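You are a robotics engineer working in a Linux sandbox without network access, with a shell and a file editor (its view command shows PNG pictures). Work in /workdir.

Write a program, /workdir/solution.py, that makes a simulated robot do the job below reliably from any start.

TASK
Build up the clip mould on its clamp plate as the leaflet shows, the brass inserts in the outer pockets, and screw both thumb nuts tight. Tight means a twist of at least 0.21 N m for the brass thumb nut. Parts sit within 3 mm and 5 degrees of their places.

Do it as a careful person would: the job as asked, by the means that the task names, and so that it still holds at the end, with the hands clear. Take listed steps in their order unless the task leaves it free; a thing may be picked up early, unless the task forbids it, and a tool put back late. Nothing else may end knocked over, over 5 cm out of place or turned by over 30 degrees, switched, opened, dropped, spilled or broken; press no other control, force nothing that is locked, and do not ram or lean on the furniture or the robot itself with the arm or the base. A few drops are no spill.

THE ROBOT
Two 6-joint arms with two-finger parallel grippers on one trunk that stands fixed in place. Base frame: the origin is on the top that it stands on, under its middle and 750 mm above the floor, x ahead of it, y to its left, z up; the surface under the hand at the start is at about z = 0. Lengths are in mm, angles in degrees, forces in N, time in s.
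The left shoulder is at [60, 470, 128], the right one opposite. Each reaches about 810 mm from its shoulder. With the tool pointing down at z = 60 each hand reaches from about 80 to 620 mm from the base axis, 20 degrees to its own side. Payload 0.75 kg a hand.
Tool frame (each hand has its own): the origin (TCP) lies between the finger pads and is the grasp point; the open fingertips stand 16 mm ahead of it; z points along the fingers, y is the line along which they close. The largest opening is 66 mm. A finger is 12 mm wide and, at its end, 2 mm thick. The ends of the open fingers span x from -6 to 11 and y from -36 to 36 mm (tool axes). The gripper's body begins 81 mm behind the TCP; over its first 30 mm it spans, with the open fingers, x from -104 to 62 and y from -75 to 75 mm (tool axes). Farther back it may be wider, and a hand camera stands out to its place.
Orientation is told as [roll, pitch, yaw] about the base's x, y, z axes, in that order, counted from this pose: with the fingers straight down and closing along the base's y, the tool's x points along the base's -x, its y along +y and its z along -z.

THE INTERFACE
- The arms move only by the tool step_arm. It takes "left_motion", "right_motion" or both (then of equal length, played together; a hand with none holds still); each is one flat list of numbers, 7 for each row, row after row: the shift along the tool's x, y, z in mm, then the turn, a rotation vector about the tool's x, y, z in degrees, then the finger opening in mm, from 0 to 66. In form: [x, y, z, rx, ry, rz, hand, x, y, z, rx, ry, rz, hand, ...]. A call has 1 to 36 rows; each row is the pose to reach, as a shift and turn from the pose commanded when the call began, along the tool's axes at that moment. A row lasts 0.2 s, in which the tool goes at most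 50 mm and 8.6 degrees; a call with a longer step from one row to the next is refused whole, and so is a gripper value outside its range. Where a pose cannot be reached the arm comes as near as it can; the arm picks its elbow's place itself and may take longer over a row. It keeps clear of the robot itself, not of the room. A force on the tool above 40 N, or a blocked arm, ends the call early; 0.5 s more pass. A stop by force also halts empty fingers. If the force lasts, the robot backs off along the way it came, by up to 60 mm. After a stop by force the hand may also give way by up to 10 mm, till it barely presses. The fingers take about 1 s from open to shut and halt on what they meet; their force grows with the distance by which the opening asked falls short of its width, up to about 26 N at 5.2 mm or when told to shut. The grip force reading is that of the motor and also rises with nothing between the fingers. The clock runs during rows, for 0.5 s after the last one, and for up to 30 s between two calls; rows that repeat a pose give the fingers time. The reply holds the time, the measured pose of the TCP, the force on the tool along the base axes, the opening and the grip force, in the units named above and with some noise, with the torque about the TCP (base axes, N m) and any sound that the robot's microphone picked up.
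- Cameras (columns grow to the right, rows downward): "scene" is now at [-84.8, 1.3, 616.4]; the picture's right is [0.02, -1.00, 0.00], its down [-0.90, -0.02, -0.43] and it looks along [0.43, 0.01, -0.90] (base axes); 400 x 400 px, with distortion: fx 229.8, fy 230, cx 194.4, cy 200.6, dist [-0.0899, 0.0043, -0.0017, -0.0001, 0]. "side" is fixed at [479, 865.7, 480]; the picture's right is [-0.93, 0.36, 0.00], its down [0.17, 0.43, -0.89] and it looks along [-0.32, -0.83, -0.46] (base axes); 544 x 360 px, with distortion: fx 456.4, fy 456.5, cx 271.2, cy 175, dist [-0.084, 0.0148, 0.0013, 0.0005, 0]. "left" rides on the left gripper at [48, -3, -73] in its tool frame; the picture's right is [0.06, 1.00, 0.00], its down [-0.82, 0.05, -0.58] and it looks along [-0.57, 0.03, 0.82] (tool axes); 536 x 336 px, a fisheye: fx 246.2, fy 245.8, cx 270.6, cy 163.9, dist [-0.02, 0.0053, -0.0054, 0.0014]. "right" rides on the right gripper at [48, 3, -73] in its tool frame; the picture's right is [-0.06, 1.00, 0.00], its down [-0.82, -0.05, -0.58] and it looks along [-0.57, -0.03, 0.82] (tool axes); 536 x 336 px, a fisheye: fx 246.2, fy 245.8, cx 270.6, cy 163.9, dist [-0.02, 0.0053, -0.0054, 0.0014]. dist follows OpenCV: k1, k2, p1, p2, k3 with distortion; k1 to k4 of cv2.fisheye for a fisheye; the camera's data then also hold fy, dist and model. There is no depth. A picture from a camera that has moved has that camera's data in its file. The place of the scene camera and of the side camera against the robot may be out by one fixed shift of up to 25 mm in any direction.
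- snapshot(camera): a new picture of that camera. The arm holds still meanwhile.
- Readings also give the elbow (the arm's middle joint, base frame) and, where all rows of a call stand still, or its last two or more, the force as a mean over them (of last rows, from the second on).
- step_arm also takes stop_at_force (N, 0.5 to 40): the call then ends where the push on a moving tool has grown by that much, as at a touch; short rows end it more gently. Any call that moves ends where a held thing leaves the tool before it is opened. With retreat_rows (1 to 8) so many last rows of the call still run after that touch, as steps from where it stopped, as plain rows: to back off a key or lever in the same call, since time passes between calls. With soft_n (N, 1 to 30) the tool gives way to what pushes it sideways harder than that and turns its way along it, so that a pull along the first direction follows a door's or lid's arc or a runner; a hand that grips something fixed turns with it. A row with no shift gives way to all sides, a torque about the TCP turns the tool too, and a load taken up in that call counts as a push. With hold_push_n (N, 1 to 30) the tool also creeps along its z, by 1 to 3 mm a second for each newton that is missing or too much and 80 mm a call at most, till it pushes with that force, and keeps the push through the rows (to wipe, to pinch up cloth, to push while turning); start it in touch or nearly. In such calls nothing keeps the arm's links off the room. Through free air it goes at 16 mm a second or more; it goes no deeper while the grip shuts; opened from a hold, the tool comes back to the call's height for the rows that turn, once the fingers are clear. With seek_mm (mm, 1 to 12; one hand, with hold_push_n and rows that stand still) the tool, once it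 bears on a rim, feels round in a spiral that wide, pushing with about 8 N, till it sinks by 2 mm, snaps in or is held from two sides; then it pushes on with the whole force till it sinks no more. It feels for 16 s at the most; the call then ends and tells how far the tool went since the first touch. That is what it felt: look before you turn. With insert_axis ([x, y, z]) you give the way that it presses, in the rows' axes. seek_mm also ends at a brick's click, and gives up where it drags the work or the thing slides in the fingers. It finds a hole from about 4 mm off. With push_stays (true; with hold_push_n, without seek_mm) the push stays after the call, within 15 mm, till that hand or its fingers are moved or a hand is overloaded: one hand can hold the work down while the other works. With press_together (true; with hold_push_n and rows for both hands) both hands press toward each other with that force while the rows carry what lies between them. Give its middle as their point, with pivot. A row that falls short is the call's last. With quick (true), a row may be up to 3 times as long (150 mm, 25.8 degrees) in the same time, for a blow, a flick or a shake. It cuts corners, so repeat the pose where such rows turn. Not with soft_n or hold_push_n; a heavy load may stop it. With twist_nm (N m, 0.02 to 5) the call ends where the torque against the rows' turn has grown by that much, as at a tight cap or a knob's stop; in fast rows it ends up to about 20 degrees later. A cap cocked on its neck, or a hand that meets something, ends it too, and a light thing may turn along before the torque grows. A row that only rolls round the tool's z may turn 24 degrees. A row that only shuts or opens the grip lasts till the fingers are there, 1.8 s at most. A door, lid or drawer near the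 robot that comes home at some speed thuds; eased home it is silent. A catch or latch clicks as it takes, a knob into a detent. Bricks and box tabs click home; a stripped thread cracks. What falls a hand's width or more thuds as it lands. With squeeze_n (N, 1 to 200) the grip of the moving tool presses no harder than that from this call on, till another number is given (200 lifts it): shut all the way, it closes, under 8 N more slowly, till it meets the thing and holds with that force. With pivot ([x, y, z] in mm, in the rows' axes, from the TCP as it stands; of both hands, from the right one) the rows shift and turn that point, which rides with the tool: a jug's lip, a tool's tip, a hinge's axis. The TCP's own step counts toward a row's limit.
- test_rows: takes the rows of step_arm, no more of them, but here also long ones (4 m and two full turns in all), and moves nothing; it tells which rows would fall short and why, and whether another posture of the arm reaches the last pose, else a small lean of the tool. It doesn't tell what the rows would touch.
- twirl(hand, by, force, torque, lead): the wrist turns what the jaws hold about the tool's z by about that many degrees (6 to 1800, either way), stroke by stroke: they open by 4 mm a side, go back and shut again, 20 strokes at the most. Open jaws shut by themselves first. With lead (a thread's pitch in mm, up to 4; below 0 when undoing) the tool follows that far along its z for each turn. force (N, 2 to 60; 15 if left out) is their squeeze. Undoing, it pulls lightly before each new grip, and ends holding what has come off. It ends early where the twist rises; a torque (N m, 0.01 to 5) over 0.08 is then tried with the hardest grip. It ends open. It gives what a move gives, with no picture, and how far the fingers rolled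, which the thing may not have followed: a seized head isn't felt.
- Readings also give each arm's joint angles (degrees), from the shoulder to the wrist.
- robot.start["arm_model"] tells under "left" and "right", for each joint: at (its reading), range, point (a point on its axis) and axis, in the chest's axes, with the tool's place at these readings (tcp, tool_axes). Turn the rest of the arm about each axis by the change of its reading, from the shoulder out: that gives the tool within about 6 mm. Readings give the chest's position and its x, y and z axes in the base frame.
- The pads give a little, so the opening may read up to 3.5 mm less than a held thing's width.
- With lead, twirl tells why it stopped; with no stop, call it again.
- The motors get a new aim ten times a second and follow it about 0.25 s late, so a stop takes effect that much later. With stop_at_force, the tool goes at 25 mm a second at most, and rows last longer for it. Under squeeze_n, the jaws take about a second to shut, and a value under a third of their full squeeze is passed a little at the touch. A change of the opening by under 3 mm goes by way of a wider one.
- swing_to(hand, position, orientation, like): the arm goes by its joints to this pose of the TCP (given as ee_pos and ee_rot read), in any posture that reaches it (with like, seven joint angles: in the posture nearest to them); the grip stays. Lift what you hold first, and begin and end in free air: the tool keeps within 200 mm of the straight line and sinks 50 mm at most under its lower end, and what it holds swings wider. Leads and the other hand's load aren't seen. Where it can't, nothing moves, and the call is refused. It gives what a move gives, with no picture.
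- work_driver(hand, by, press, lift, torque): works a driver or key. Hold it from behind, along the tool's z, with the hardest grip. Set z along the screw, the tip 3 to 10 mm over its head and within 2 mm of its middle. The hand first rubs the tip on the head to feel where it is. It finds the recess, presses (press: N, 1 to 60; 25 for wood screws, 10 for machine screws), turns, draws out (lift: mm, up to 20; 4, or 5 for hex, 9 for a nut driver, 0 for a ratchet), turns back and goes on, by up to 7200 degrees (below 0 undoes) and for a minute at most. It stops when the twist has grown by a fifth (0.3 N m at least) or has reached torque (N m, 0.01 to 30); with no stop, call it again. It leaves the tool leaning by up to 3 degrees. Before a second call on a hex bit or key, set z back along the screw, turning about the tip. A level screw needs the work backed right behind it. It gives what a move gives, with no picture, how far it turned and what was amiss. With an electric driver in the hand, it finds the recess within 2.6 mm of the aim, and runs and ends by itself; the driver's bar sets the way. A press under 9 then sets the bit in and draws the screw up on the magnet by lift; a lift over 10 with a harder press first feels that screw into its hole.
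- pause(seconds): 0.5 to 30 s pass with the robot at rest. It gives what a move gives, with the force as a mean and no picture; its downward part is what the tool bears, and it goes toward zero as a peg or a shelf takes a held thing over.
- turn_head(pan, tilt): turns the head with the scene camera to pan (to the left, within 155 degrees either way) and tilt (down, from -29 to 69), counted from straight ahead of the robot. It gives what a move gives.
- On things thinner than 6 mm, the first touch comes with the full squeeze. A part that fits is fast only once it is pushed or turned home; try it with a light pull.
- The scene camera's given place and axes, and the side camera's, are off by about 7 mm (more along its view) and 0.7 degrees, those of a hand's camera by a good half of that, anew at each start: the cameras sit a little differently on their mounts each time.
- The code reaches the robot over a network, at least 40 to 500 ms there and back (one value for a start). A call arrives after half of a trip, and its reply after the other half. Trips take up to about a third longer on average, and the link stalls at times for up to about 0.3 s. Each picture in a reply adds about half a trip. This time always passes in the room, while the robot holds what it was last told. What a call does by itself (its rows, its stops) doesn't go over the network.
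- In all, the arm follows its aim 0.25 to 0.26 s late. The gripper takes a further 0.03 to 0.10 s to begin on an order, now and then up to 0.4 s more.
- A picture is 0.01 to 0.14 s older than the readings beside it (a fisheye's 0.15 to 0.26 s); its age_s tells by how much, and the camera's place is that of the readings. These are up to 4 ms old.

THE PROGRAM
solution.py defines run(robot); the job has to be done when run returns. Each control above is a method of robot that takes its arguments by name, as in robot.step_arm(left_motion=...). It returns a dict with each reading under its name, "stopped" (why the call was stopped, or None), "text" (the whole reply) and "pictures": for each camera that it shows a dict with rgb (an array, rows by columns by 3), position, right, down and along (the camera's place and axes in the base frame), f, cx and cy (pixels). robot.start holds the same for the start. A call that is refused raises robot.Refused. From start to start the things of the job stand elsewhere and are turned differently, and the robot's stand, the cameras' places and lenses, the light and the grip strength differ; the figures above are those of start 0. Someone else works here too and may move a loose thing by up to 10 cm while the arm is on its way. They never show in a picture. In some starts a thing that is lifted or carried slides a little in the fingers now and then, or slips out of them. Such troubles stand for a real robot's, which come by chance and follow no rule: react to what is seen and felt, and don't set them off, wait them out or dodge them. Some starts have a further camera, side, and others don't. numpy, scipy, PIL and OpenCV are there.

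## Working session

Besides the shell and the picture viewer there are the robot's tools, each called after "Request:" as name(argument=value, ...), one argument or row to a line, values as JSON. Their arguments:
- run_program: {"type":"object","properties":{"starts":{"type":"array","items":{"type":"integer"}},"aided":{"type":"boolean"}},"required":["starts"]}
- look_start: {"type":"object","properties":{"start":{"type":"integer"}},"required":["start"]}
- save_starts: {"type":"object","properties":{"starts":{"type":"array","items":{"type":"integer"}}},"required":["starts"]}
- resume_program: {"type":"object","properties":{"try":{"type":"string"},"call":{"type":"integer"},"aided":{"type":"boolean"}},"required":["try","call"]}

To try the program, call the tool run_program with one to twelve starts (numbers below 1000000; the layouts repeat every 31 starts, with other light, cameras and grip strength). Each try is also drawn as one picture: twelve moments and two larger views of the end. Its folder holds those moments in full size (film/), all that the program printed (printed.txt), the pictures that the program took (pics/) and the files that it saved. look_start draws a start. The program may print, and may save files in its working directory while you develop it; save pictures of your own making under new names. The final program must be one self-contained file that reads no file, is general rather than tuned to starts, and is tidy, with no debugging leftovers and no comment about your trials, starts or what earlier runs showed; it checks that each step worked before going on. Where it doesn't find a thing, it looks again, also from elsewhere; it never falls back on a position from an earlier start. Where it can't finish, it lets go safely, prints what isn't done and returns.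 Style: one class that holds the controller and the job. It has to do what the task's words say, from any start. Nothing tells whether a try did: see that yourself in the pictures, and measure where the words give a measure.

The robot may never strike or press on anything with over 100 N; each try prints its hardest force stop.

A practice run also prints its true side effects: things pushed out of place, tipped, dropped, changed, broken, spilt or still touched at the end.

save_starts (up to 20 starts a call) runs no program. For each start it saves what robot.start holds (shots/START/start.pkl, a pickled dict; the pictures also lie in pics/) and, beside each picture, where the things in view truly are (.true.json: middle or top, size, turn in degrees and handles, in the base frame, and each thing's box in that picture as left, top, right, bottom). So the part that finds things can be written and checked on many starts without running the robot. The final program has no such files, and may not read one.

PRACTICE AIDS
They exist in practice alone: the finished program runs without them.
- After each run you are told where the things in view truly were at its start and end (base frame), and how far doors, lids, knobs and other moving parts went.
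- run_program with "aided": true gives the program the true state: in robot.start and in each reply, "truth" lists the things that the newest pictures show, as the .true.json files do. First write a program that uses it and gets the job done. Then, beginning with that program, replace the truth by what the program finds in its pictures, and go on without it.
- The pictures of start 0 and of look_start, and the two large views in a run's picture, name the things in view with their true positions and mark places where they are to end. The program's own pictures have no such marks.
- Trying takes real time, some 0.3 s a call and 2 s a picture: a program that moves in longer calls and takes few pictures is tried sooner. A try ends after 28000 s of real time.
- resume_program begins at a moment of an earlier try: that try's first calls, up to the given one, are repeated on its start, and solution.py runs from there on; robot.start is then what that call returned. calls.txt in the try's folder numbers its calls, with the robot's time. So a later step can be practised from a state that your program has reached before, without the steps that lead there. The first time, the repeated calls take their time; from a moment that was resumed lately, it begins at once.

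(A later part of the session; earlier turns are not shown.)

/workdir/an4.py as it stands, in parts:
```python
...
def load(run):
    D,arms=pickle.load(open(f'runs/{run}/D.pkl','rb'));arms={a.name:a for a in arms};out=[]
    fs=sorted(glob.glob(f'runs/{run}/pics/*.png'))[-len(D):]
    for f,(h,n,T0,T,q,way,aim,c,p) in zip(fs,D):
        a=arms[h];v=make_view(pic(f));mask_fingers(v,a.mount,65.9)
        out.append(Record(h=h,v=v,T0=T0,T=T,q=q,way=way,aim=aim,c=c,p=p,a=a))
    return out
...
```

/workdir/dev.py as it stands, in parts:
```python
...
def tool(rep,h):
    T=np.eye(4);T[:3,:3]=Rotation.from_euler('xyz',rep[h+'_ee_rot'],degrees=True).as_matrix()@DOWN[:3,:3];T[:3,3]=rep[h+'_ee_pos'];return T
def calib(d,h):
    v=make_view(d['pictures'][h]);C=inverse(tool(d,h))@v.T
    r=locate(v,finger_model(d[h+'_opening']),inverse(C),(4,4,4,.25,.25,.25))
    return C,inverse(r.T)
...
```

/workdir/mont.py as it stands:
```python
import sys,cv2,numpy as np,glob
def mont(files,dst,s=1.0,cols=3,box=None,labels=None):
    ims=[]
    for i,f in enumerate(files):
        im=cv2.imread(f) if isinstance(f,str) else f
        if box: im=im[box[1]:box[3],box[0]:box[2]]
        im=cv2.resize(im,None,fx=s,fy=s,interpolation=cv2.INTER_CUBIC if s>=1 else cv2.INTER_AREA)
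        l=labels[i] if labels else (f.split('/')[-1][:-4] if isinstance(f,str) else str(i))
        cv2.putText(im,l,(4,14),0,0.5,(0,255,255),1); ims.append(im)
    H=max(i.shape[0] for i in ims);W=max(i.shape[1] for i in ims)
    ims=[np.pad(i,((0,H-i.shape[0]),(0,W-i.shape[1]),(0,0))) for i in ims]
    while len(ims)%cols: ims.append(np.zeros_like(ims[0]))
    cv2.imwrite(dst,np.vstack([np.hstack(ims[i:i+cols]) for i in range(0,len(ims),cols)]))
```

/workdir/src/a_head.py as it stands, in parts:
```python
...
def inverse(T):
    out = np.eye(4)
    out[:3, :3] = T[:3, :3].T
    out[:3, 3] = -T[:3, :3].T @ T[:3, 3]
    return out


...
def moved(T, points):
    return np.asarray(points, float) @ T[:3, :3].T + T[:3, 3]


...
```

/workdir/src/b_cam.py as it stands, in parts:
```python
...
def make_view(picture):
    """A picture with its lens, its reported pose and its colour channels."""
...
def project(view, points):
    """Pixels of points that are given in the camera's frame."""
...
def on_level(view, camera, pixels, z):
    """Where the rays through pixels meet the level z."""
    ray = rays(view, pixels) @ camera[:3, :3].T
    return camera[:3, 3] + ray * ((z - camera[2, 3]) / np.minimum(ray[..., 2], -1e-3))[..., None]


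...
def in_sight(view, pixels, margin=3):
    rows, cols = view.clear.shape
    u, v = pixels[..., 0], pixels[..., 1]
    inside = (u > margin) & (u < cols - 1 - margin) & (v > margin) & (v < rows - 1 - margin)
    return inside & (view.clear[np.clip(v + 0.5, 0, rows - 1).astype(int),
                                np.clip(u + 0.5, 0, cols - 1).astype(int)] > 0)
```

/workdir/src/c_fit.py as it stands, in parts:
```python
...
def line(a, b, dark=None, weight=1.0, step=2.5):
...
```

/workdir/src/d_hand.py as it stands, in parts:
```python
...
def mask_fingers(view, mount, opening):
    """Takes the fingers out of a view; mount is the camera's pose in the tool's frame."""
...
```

```bash
cd /workdir; cat > an10.py <<'E'
from dev import *
ims=[]
for S in range(31):
    d=pickle.load(open(f'shots/{S}/start.pkl','rb'));v=make_view(d['pictures']['scene'])
    xs=np.arange(800,-100,-4.);ys=np.arange(700,-700,-4.);P=np.stack([*np.meshgrid(xs,ys,indexing='ij'),np.zeros((len(xs),len(ys)))],-1)
    px=project(v,moved(inverse(v.T),P));im=cv2.remap(v.rgb,px[...,0].astype(np.float32),px[...,1].astype(np.float32),1)[...,::-1].astype(np.uint8).copy()
    for x in (0,200,400,600): cv2.line(im,(0,(800-x)//4),(6,(800-x)//4),(0,255,0))
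    ims.append(im)
mont(ims[:16],'v/a.png',1.1,4);mont(ims[16:],'v/b.png',1.1,4,labels=[str(i) for i in range(16,31)])
E
python an10.py
```

```text
(no output)
```

View /workdir/v/a.png

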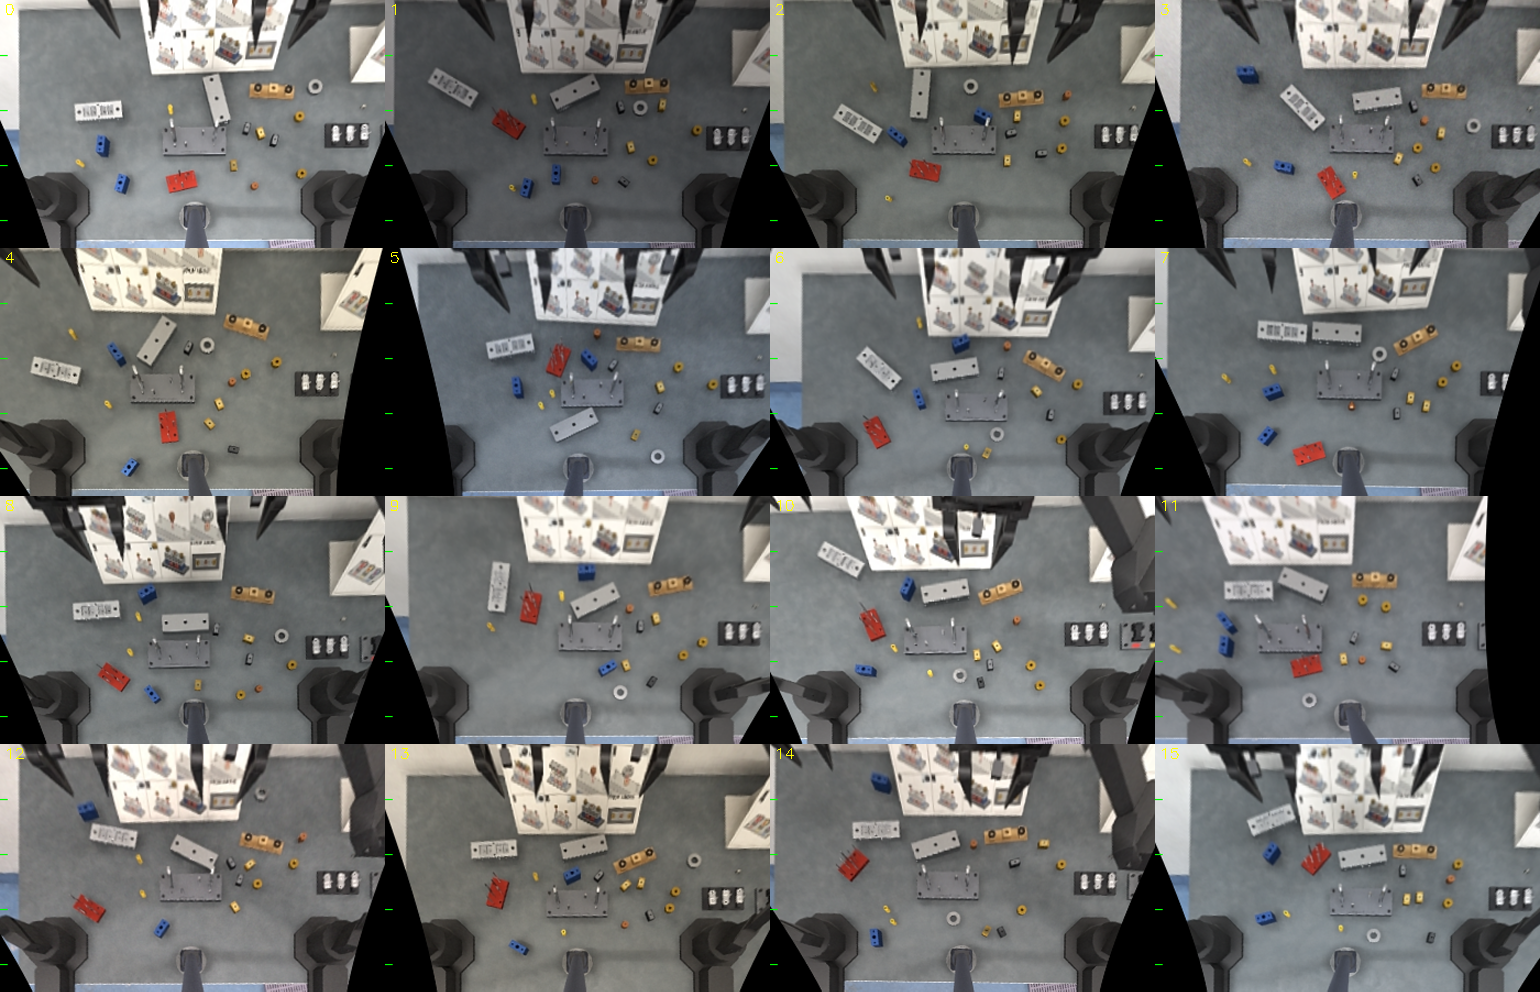

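View /workdir/v/b.png

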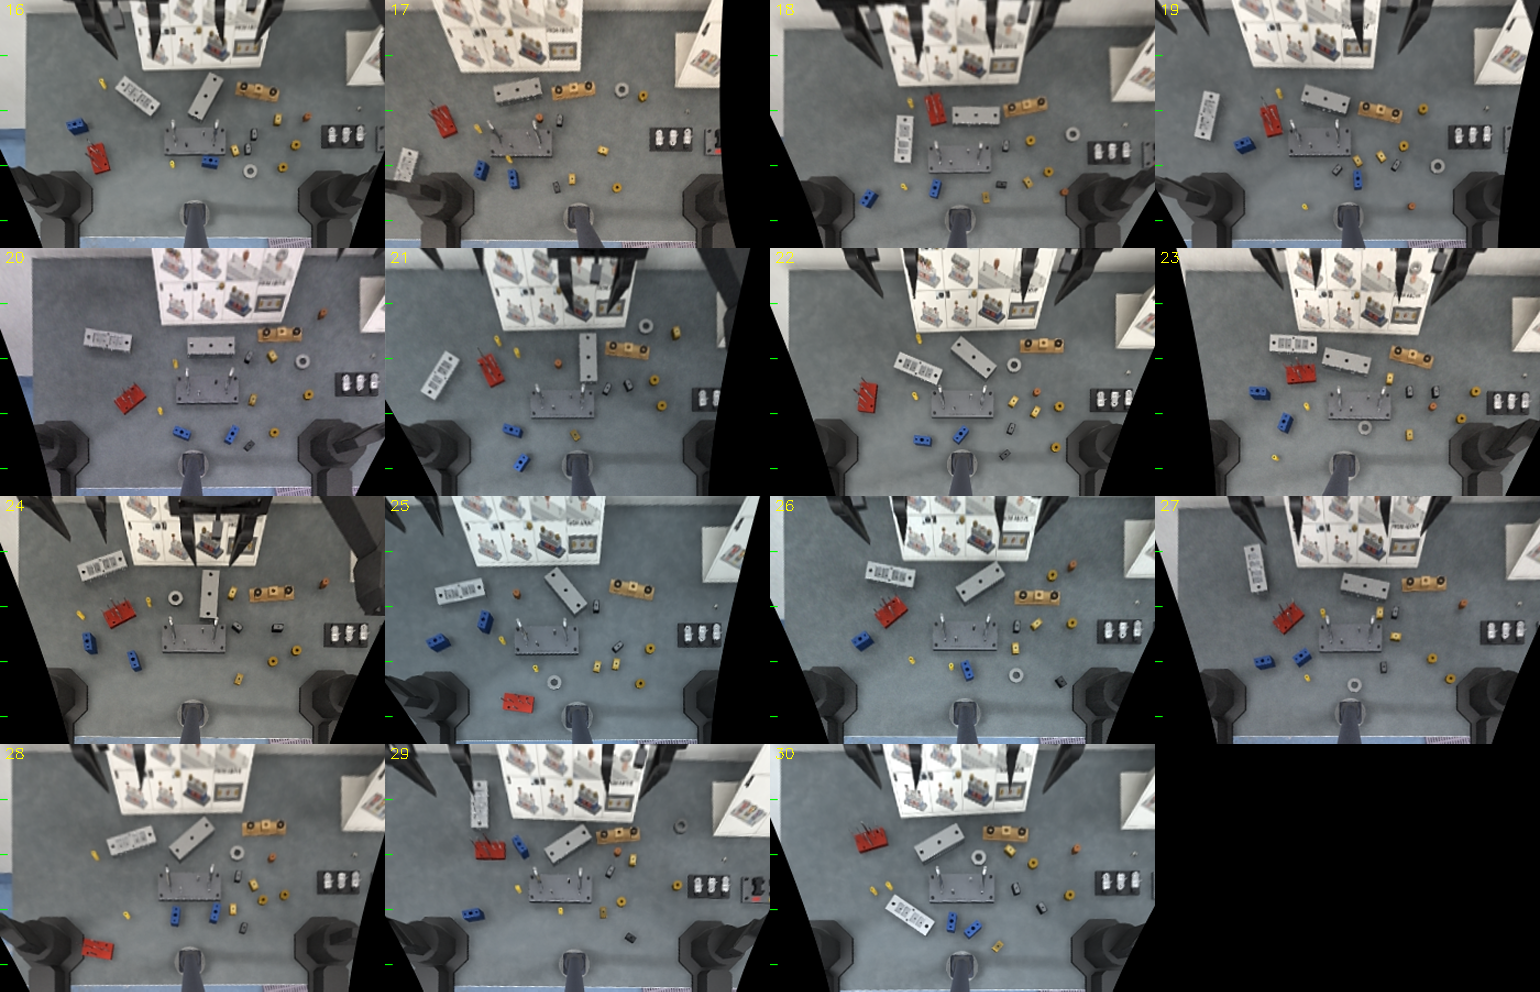

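```bash
cd /workdir; ls runs/011_start0/film; python - <<'E'
from dev import *
ims=[]
for S in (0,1,2,3,5,8):
    d=pickle.load(open(f'shots/{S}/start.pkl','rb'))
    if 'side' not in d['pictures']: continue
    v=make_view(d['pictures']['side']);T=tool(d,'left');p=project(v,moved(inverse(v.T),T[:3,3]))
    im=(255*(v.rgb[...,::-1]/255.)**.55).astype(np.uint8);s=2.5;im=cv2.resize(im,None,fx=s,fy=s,interpolation=cv2.INTER_CUBIC)
    for z in (-81,-111):
        c=np.array([(-104,-75,z),(62,-75,z),(62,75,z),(-104,75,z)],float);q=project(v,moved(inverse(v.T)@T,c))
        cv2.polylines(im,[(q*s).astype(np.int32)],True,(0,255,0))
    print(S,p,v.T[:3,3]);ims.append(im[:int(200*s),int(120*s):int(420*s)])
mont(ims[:4],'v/a.png',1,2)
E
```

```text
00_0s.png
01_17s.png
02_23s.png
03_39s.png
04_52s.png
05_65s.png
06_75s.png
07_87s.png
08_93s.png
09_104s.png
10_111s.png
11_118s.png
0 [188.41  86.08] [479.  865.7 480. ]
1 [251.83 128.06] [-439.1  669.6  544.2]
2 [214.05 115.8 ] [-293.8  628.2  543.9]
3 [196.75 124.33] [-368.   573.2  557. ]
5 [257.35  68.91] [399.2 750.3 458.1]
8 [212.71 131.74] [ 303.  1151.3  698.3]
```

View /workdir/runs/011_start0/film.png

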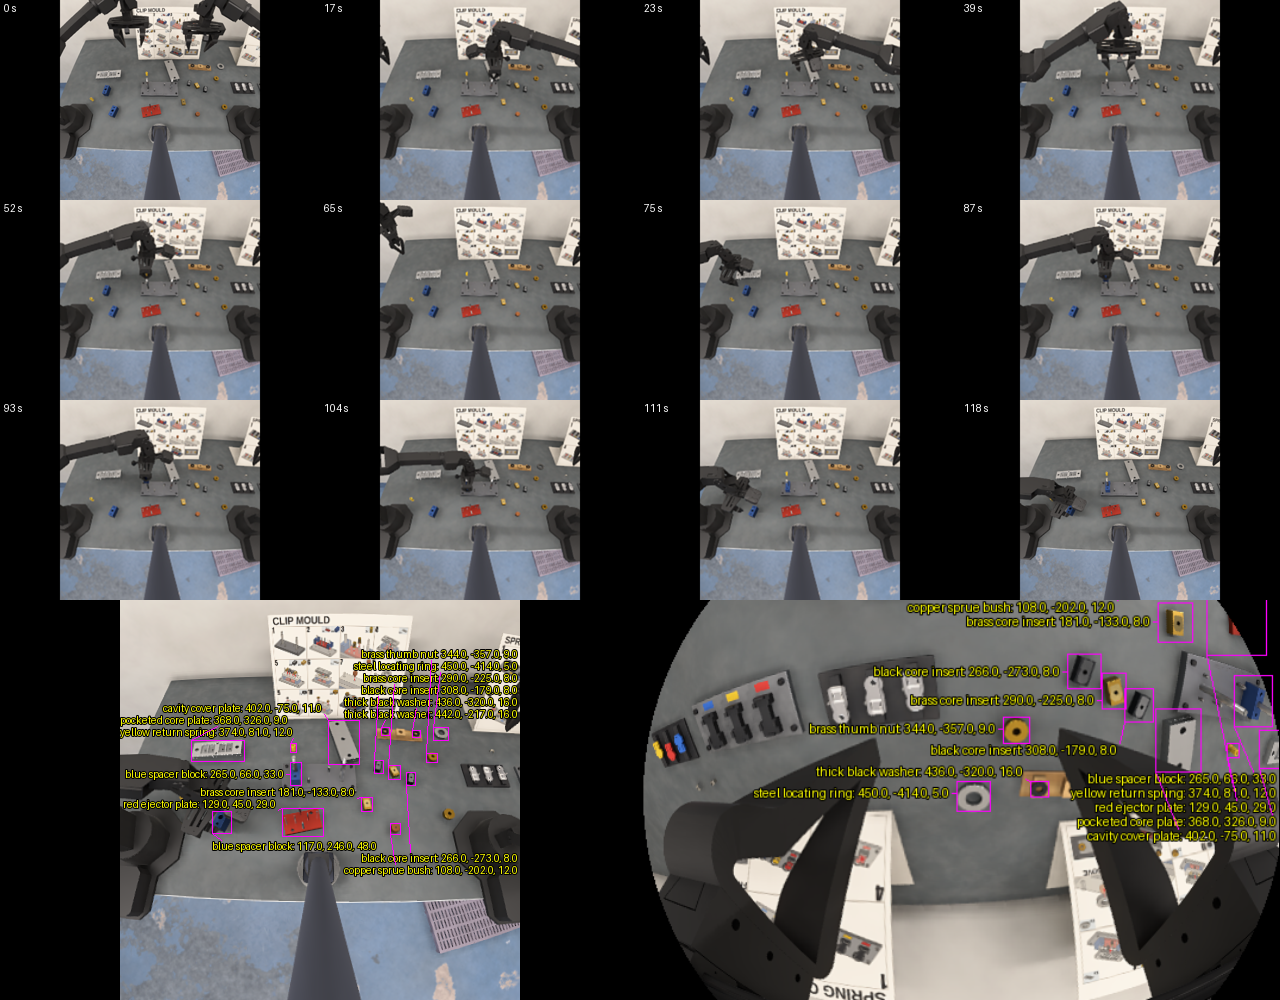

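View /workdir/v/a.png

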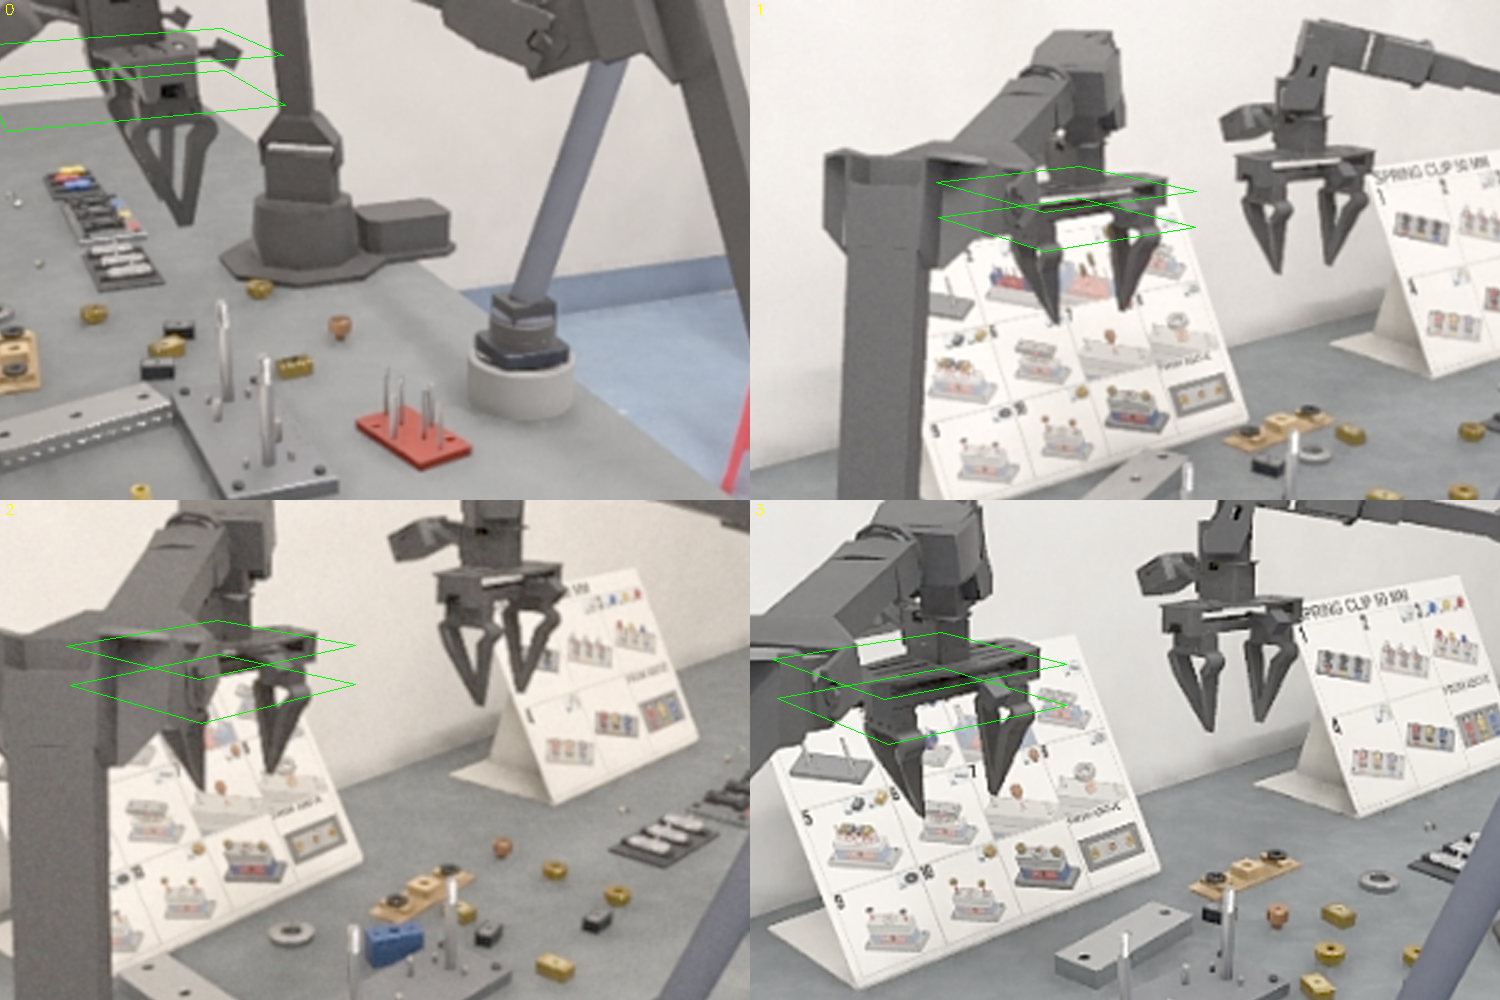

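```bash
cd /workdir; python - <<'E'
from dev import *
t=json.load(open('shots/0/pics/000_right.true.json'));print(t[0] if isinstance(t,list) else t)
import collections
C=collections.defaultdict(list)
for S in range(31):
    d=pickle.load(open(f'shots/{S}/start.pkl','rb'))
    for cam in ('scene','left','right'):
        v=make_view(d['pictures'][cam])
        if cam!='scene': mask_fingers(v,calib(d,cam)[1],66)
        px=np.stack(np.meshgrid(np.arange(0,v.rgb.shape[1],4),np.arange(0,v.rgb.shape[0],4)),-1).reshape(-1,2);P=on_level(v,v.T,px,0)
        ok=(P[:,0]>50)&(P[:,0]<450)&(abs(P[:,1])<450)&in_sight(v,px);mat=np.median(v.rgb[px[ok,1],px[ok,0]],0)
        if S<6: print(S,cam,ok.sum(),mat,end='; ')
        for x in json.load(open(f'shots/{S}/pics/000_{cam}.true.json')):
            l,t,r,b=x['box'];cx,cy=(l+r)/2,(t+b)/2
            if not in_sight(v,np.array([[cx,cy]]),8)[0] or (cam!='scene' and cy>200): continue
            w,h=(r-l)*.25,(b-t)*.25;p=v.rgb[int(cy-h):int(cy+h+1),int(cx-w):int(cx+w+1)].reshape(-1,3)/mat*100
            p=p[p.sum(1)>=np.percentile(p.sum(1),50)].mean(0);L=p.mean()
            C[x['name'],cam=='scene'].append((L,(p[0]-p[1])/(L+20)*100,((p[0]+p[1])/2-p[2])/(L+20)*100))
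print()
for k in sorted(C): a=np.array(C[k]);print(k,len(a),*[np.percentile(a[:,i],[5,25,50,75,95]).round().astype(int) for i in range(3)])
E
```

```text
{'time_s': 0.0, 'things': [{'name': 'blue spacer block', 'centre': [246.0, 312.0, 17.0], 'size': [26.0, 56.0, 34.0], 'yaw': 83.0, 'tilt': 0, 'foot_top_z': [0.0, 34.0], 'box': [496, 18, 532, 70]}, {'name': 'yellow return spring', 'centre': [374.0, 81.0, 12.0], 'size': [14.0, 14.0, 23.0], 'yaw': 87.0, 'tilt': 0, 'foot_top_z': [0.0, 23.0], 'box': [418, 85, 433, 101]}, {'name': 'thick black washer', 'centre': [442.0, -217.0, 16.0], 'size': [26.0, 26.0, 5.0], 'yaw': -94.0, 'tilt': 0, 'foot_top_z': [13.0, 18.0], 'box': [227, 124, 246, 142]}, {'name': 'blue spacer block', 'centre': [117.0, 246.0, 17.0], 'size': [26.0, 56.0, 34.0], 'yaw': 73.0, 'tilt': 0, 'foot_top_z': [0.0, 34.0], 'box': [488, -30, 503, -9]}, {'name': 'yellow return spring', 'centre': [192.0, 393.0, 12.0], 'size': [14.0, 14.0, 23.0], 'yaw': -96.0, 'tilt': 0, 'foot_top_z': [0.0, 23.0]}, {'name': 'thick black washer', 'centre': [436.0, -320.0, 16.0], 'size': [26.0, 26.0, 5.0], 'yaw': -94.0, 'tilt': 0, 'foot_top_z': [13.0, 18.0]}, {'name': 'red ejector plate', 'centre': [129.0, 45.0, 29.0], 'size': [100.0, 56.0, 58.0], 'yaw': 103.0, 'tilt': 0, 'foot_top_z': [0.0, 58.0], 'box': [362, -97, 489, -4]}, {'name': 'pocketed core plate', 'centre': [368.0, 326.0, 9.0], 'size': [160.0, 56.0, 18.0], 'yaw': -86.0, 'tilt': 0, 'foot_top_z': [0.0, 18.0], 'box': [475, 74, 535, 127]}, {'name': 'brass core insert', 'centre': [181.0, -133.0, 8.0], 'size': [20.0, 34.0, 16.0], 'yaw': -84.0, 'tilt': 0, 'foot_top_z': [0.0, 16.0], 'box': [279, -65, 299, -37]}, {'name': 'black core insert', 'centre': [308.0, -179.0, 8.0], 'size': [20.0, 34.0, 16.0], 'yaw': -106.0, 'tilt': 0, 'foot_top_z':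 [0.0, 16.0], 'box': [246, 27, 267, 55]}, {'name': 'black core insert', 'centre': [266.0, -273.0, 8.0], 'size': [20.0, 34.0, 16.0], 'yaw': -105.0, 'tilt': 0, 'foot_top_z': [0.0, 16.0], 'box': [172, 4, 195, 33]}, {'name': 'brass core insert', 'centre': [290.0, -225.0, 8.0], 'size': [20.0, 34.0, 16.0], 'yaw': -70.0, 'tilt': 0, 'foot_top_z': [0.0, 16.0], 'box': [204, 15, 235, 46]}, {'name': 'cavity cover plate', 'centre': [402.0, -75.0, 11.0], 'size': [160.0, 56.0, 22.0], 'yaw': -166.0, 'tilt': 0, 'foot_top_z': [0.0, 22.0], 'box': [298, 44, 357, 158]}, {'name': 'copper sprue bush', 'centre': [108.0, -202.0, 12.0], 'size': [24.0, 24.0, 24.0], 'yaw': -5.0, 'tilt': 0, 'foot_top_z': [0.0, 25.0], 'box': [216, -104, 243, -85]}, {'name': 'steel locating ring', 'centre': [450.0, -414.0, 5.0], 'size': [48.0, 48.0, 10.0], 'yaw': 18.0, 'tilt': 0, 'foot_top_z': [0.0, 10.0], 'box': [118, 126, 142, 147]}, {'name': 'brass thumb nut', 'centre': [344.0, -357.0, 9.0], 'size': [30.0, 30.0, 17.0], 'yaw': -36.0, 'tilt': 0, 'foot_top_z': [0.0, 17.0], 'box': [128, 68, 151, 93]}]}
0 scene 2063 [138. 140. 141.]; Traceback (most recent call last):
  File "<stdin>", line 14, in <module>
TypeError: string indices must be integers, not 'str'
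```

```bash
cd /workdir; ls; wc -l src/*.py dbg.py exp.py; cat mk.sh; cat src/a_head.py src/b_cam.py
```

```text
an1.py
an10.py
an2.py
an3.py
an4.py
an5.py
an6.py
an7.py
an8.py
an9.py
click.py
dbg.py
dev.py
dims.py
dims2.py
exp.py
exp_head.py
fing.py
fing2.py
fing3.py
geo.py
lib0.py
mk.sh
mont.py
ov.py
pics
runs
shots
solution.py
src
start0
stats.py
stats2.py
up.py
v
   64 src/a_head.py
   80 src/b_cam.py
  227 src/c_fit.py
   34 src/d_hand.py
   58 src/e_kin.py
   93 src/f_parts.py
  340 src/z_job.py
   33 dbg.py
   36 exp.py
  965 total
#!/bin/sh
cat src/[a-z]_*.py dbg.py ${1:-exp.py} > solution.py
"""Builds up the clip mould on its clamp plate and tightens both thumb nuts.

Lengths are in mm, angles in degrees unless a name says otherwise; poses are 4 x 4 matrices.
The arms are soft and their readings only roughly true, so every grasp and every fit is
steered by the hand cameras: wire models of the parts are fitted to the edges in the pictures.
"""
from types import SimpleNamespace as Record

import cv2
import numpy as np
from scipy.spatial.transform import Rotation


# ---------------------------------------------------------------- poses

def pose(position=(0, 0, 0), turn=(0, 0, 0)):
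    """Pose from a position and a rotation vector."""
    T = np.eye(4)
    T[:3, :3] = cv2.Rodrigues(np.radians(np.asarray(turn, float)))[0]
    T[:3, 3] = position
    return T


def upright(x, y, z=0.0, yaw=0.0):
    return pose((x, y, z), (0, 0, yaw))


def inverse(T):
    out = np.eye(4)
    out[:3, :3] = T[:3, :3].T
    out[:3, 3] = -T[:3, :3].T @ T[:3, 3]
    return out


def twist(T):
    """Position and rotation vector of a pose, as six numbers."""
    R = T[:3, :3]
    axis = np.array([R[2, 1] - R[1, 2], R[0, 2] - R[2, 0], R[1, 0] - R[0, 1]]) / 2
    angle = np.degrees(np.arctan2(np.linalg.norm(axis), (np.trace(R) - 1) / 2))
    return np.concatenate([T[:3, 3], unit(axis) * angle])


def moved(T, points):
    return np.asarray(points, float) @ T[:3, :3].T + T[:3, 3]


def yaw_of(T):
    return np.degrees(np.arctan2(T[1, 0], T[0, 0]))


def tilt_of(T):
    return np.degrees(np.arccos(np.clip(abs(T[2, 2]), 0, 1)))


def wrap(angle, period=360.0):
    return (angle + period / 2) % period - period / 2


def unit(v):
    return v / (np.linalg.norm(v, axis=-1, keepdims=True) + 1e-12)


DOWN = pose(turn=(0, 180, 0))


# ---------------------------------------------------------------- cameras

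def make_view(picture):
    """A picture with its lens, its reported pose and its colour channels."""
    T = np.eye(4)
    u, _, vt = np.linalg.svd(np.array([picture["right"], picture["down"], picture["along"]], float).T)
    T[:3, :3], T[:3, 3] = u @ vt, picture["position"]
    rgb = np.asarray(picture["rgb"], np.float32)
    view = Record(T=T, rgb=rgb, f=np.array([picture["f"], picture.get("fy", picture["f"])], float),
                  c=np.array([picture["cx"], picture["cy"]], float),
                  k=np.r_[np.asarray(picture.get("dist", []), float), np.zeros(5)],
                  fisheye=picture.get("model") == "fisheye", clear=np.ones(rgb.shape[:2], np.uint8))
    if view.fisheye:
        rows, cols = np.indices(rgb.shape[:2])
        view.clear[np.hypot(cols - view.c[0], rows - view.c[1]) > 0.475 * rgb.shape[1]] = 0
    balance(view)
    return view


def balance(view, where=None):
    """Sets the channels (light, red-green, yellow-blue) so that the mat is a neutral 100."""
    pixels = view.rgb[(view.clear if where is None else where) > 0][::7]
    light = pixels.mean(1)
    grey = pixels[(np.ptp(pixels, axis=1) < 0.3 * light) & (light > 55) & (light < 200)]
    mat = np.median(grey if len(grey) > 100 else pixels, axis=0)
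    r, g, b = cv2.split(view.rgb * (100 / np.maximum(mat, 20)).astype(np.float32))
    view.chan = cv2.merge([(r + g + b) / 3, r - g, (r + g) / 2 - b])


def project(view, points):
    """Pixels of points that are given in the camera's frame."""
    x, y, z = points[..., 0], points[..., 1], points[..., 2]
    k = view.k
    if view.fisheye:
        r = np.hypot(x, y) + 1e-9
        t = np.arctan2(r, z)
        s = np.minimum(t * t, 2.0)
        g = t * (1 + s * (k[0] + s * (k[1] + s * (k[2] + s * k[3])))) / r
        return np.stack([x * g, y * g], -1) * view.f + view.c
    z = np.maximum(z, 1e-3)
    x, y = x / z, y / z
    s = np.minimum(x * x + y * y, 3.0)
    g = 1 + s * (k[0] + s * (k[1] + s * k[4]))
    return np.stack([x * g + 2 * k[2] * x * y + k[3] * (s + 2 * x * x),
                     y * g + k[2] * (s + 2 * y * y) + 2 * k[3] * x * y], -1) * view.f + view.c


def rays(view, pixels):
    """Unit directions, in the camera's frame, of pixels."""
    pixels = np.asarray(pixels, float)
    ideal = (pixels - view.c) / view.f
    for _ in range(12):
        if view.fisheye:
            t = np.linalg.norm(ideal, axis=-1, keepdims=True) + 1e-9
            ray = np.concatenate([ideal / t * np.sin(t), np.cos(t)], -1)
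        else:
            ray = np.concatenate([ideal, np.ones_like(ideal[..., :1])], -1)
        ideal = ideal + (pixels - project(view, ray)) / view.f
    return unit(ray)


def on_level(view, camera, pixels, z):
    """Where the rays through pixels meet the level z."""
    ray = rays(view, pixels) @ camera[:3, :3].T
    return camera[:3, 3] + ray * ((z - camera[2, 3]) / np.minimum(ray[..., 2], -1e-3))[..., None]


def lookup(image, pixels):
    return cv2.remap(image, pixels[..., 0].astype(np.float32), pixels[..., 1].astype(np.float32),
                     cv2.INTER_LINEAR, borderMode=cv2.BORDER_REPLICATE)


def in_sight(view, pixels, margin=3):
    rows, cols = view.clear.shape
    u, v = pixels[..., 0], pixels[..., 1]
    inside = (u > margin) & (u < cols - 1 - margin) & (v > margin) & (v < rows - 1 - margin)
    return inside & (view.clear[np.clip(v + 0.5, 0, rows - 1).astype(int),
                                np.clip(u + 0.5, 0, cols - 1).astype(int)] > 0)
```

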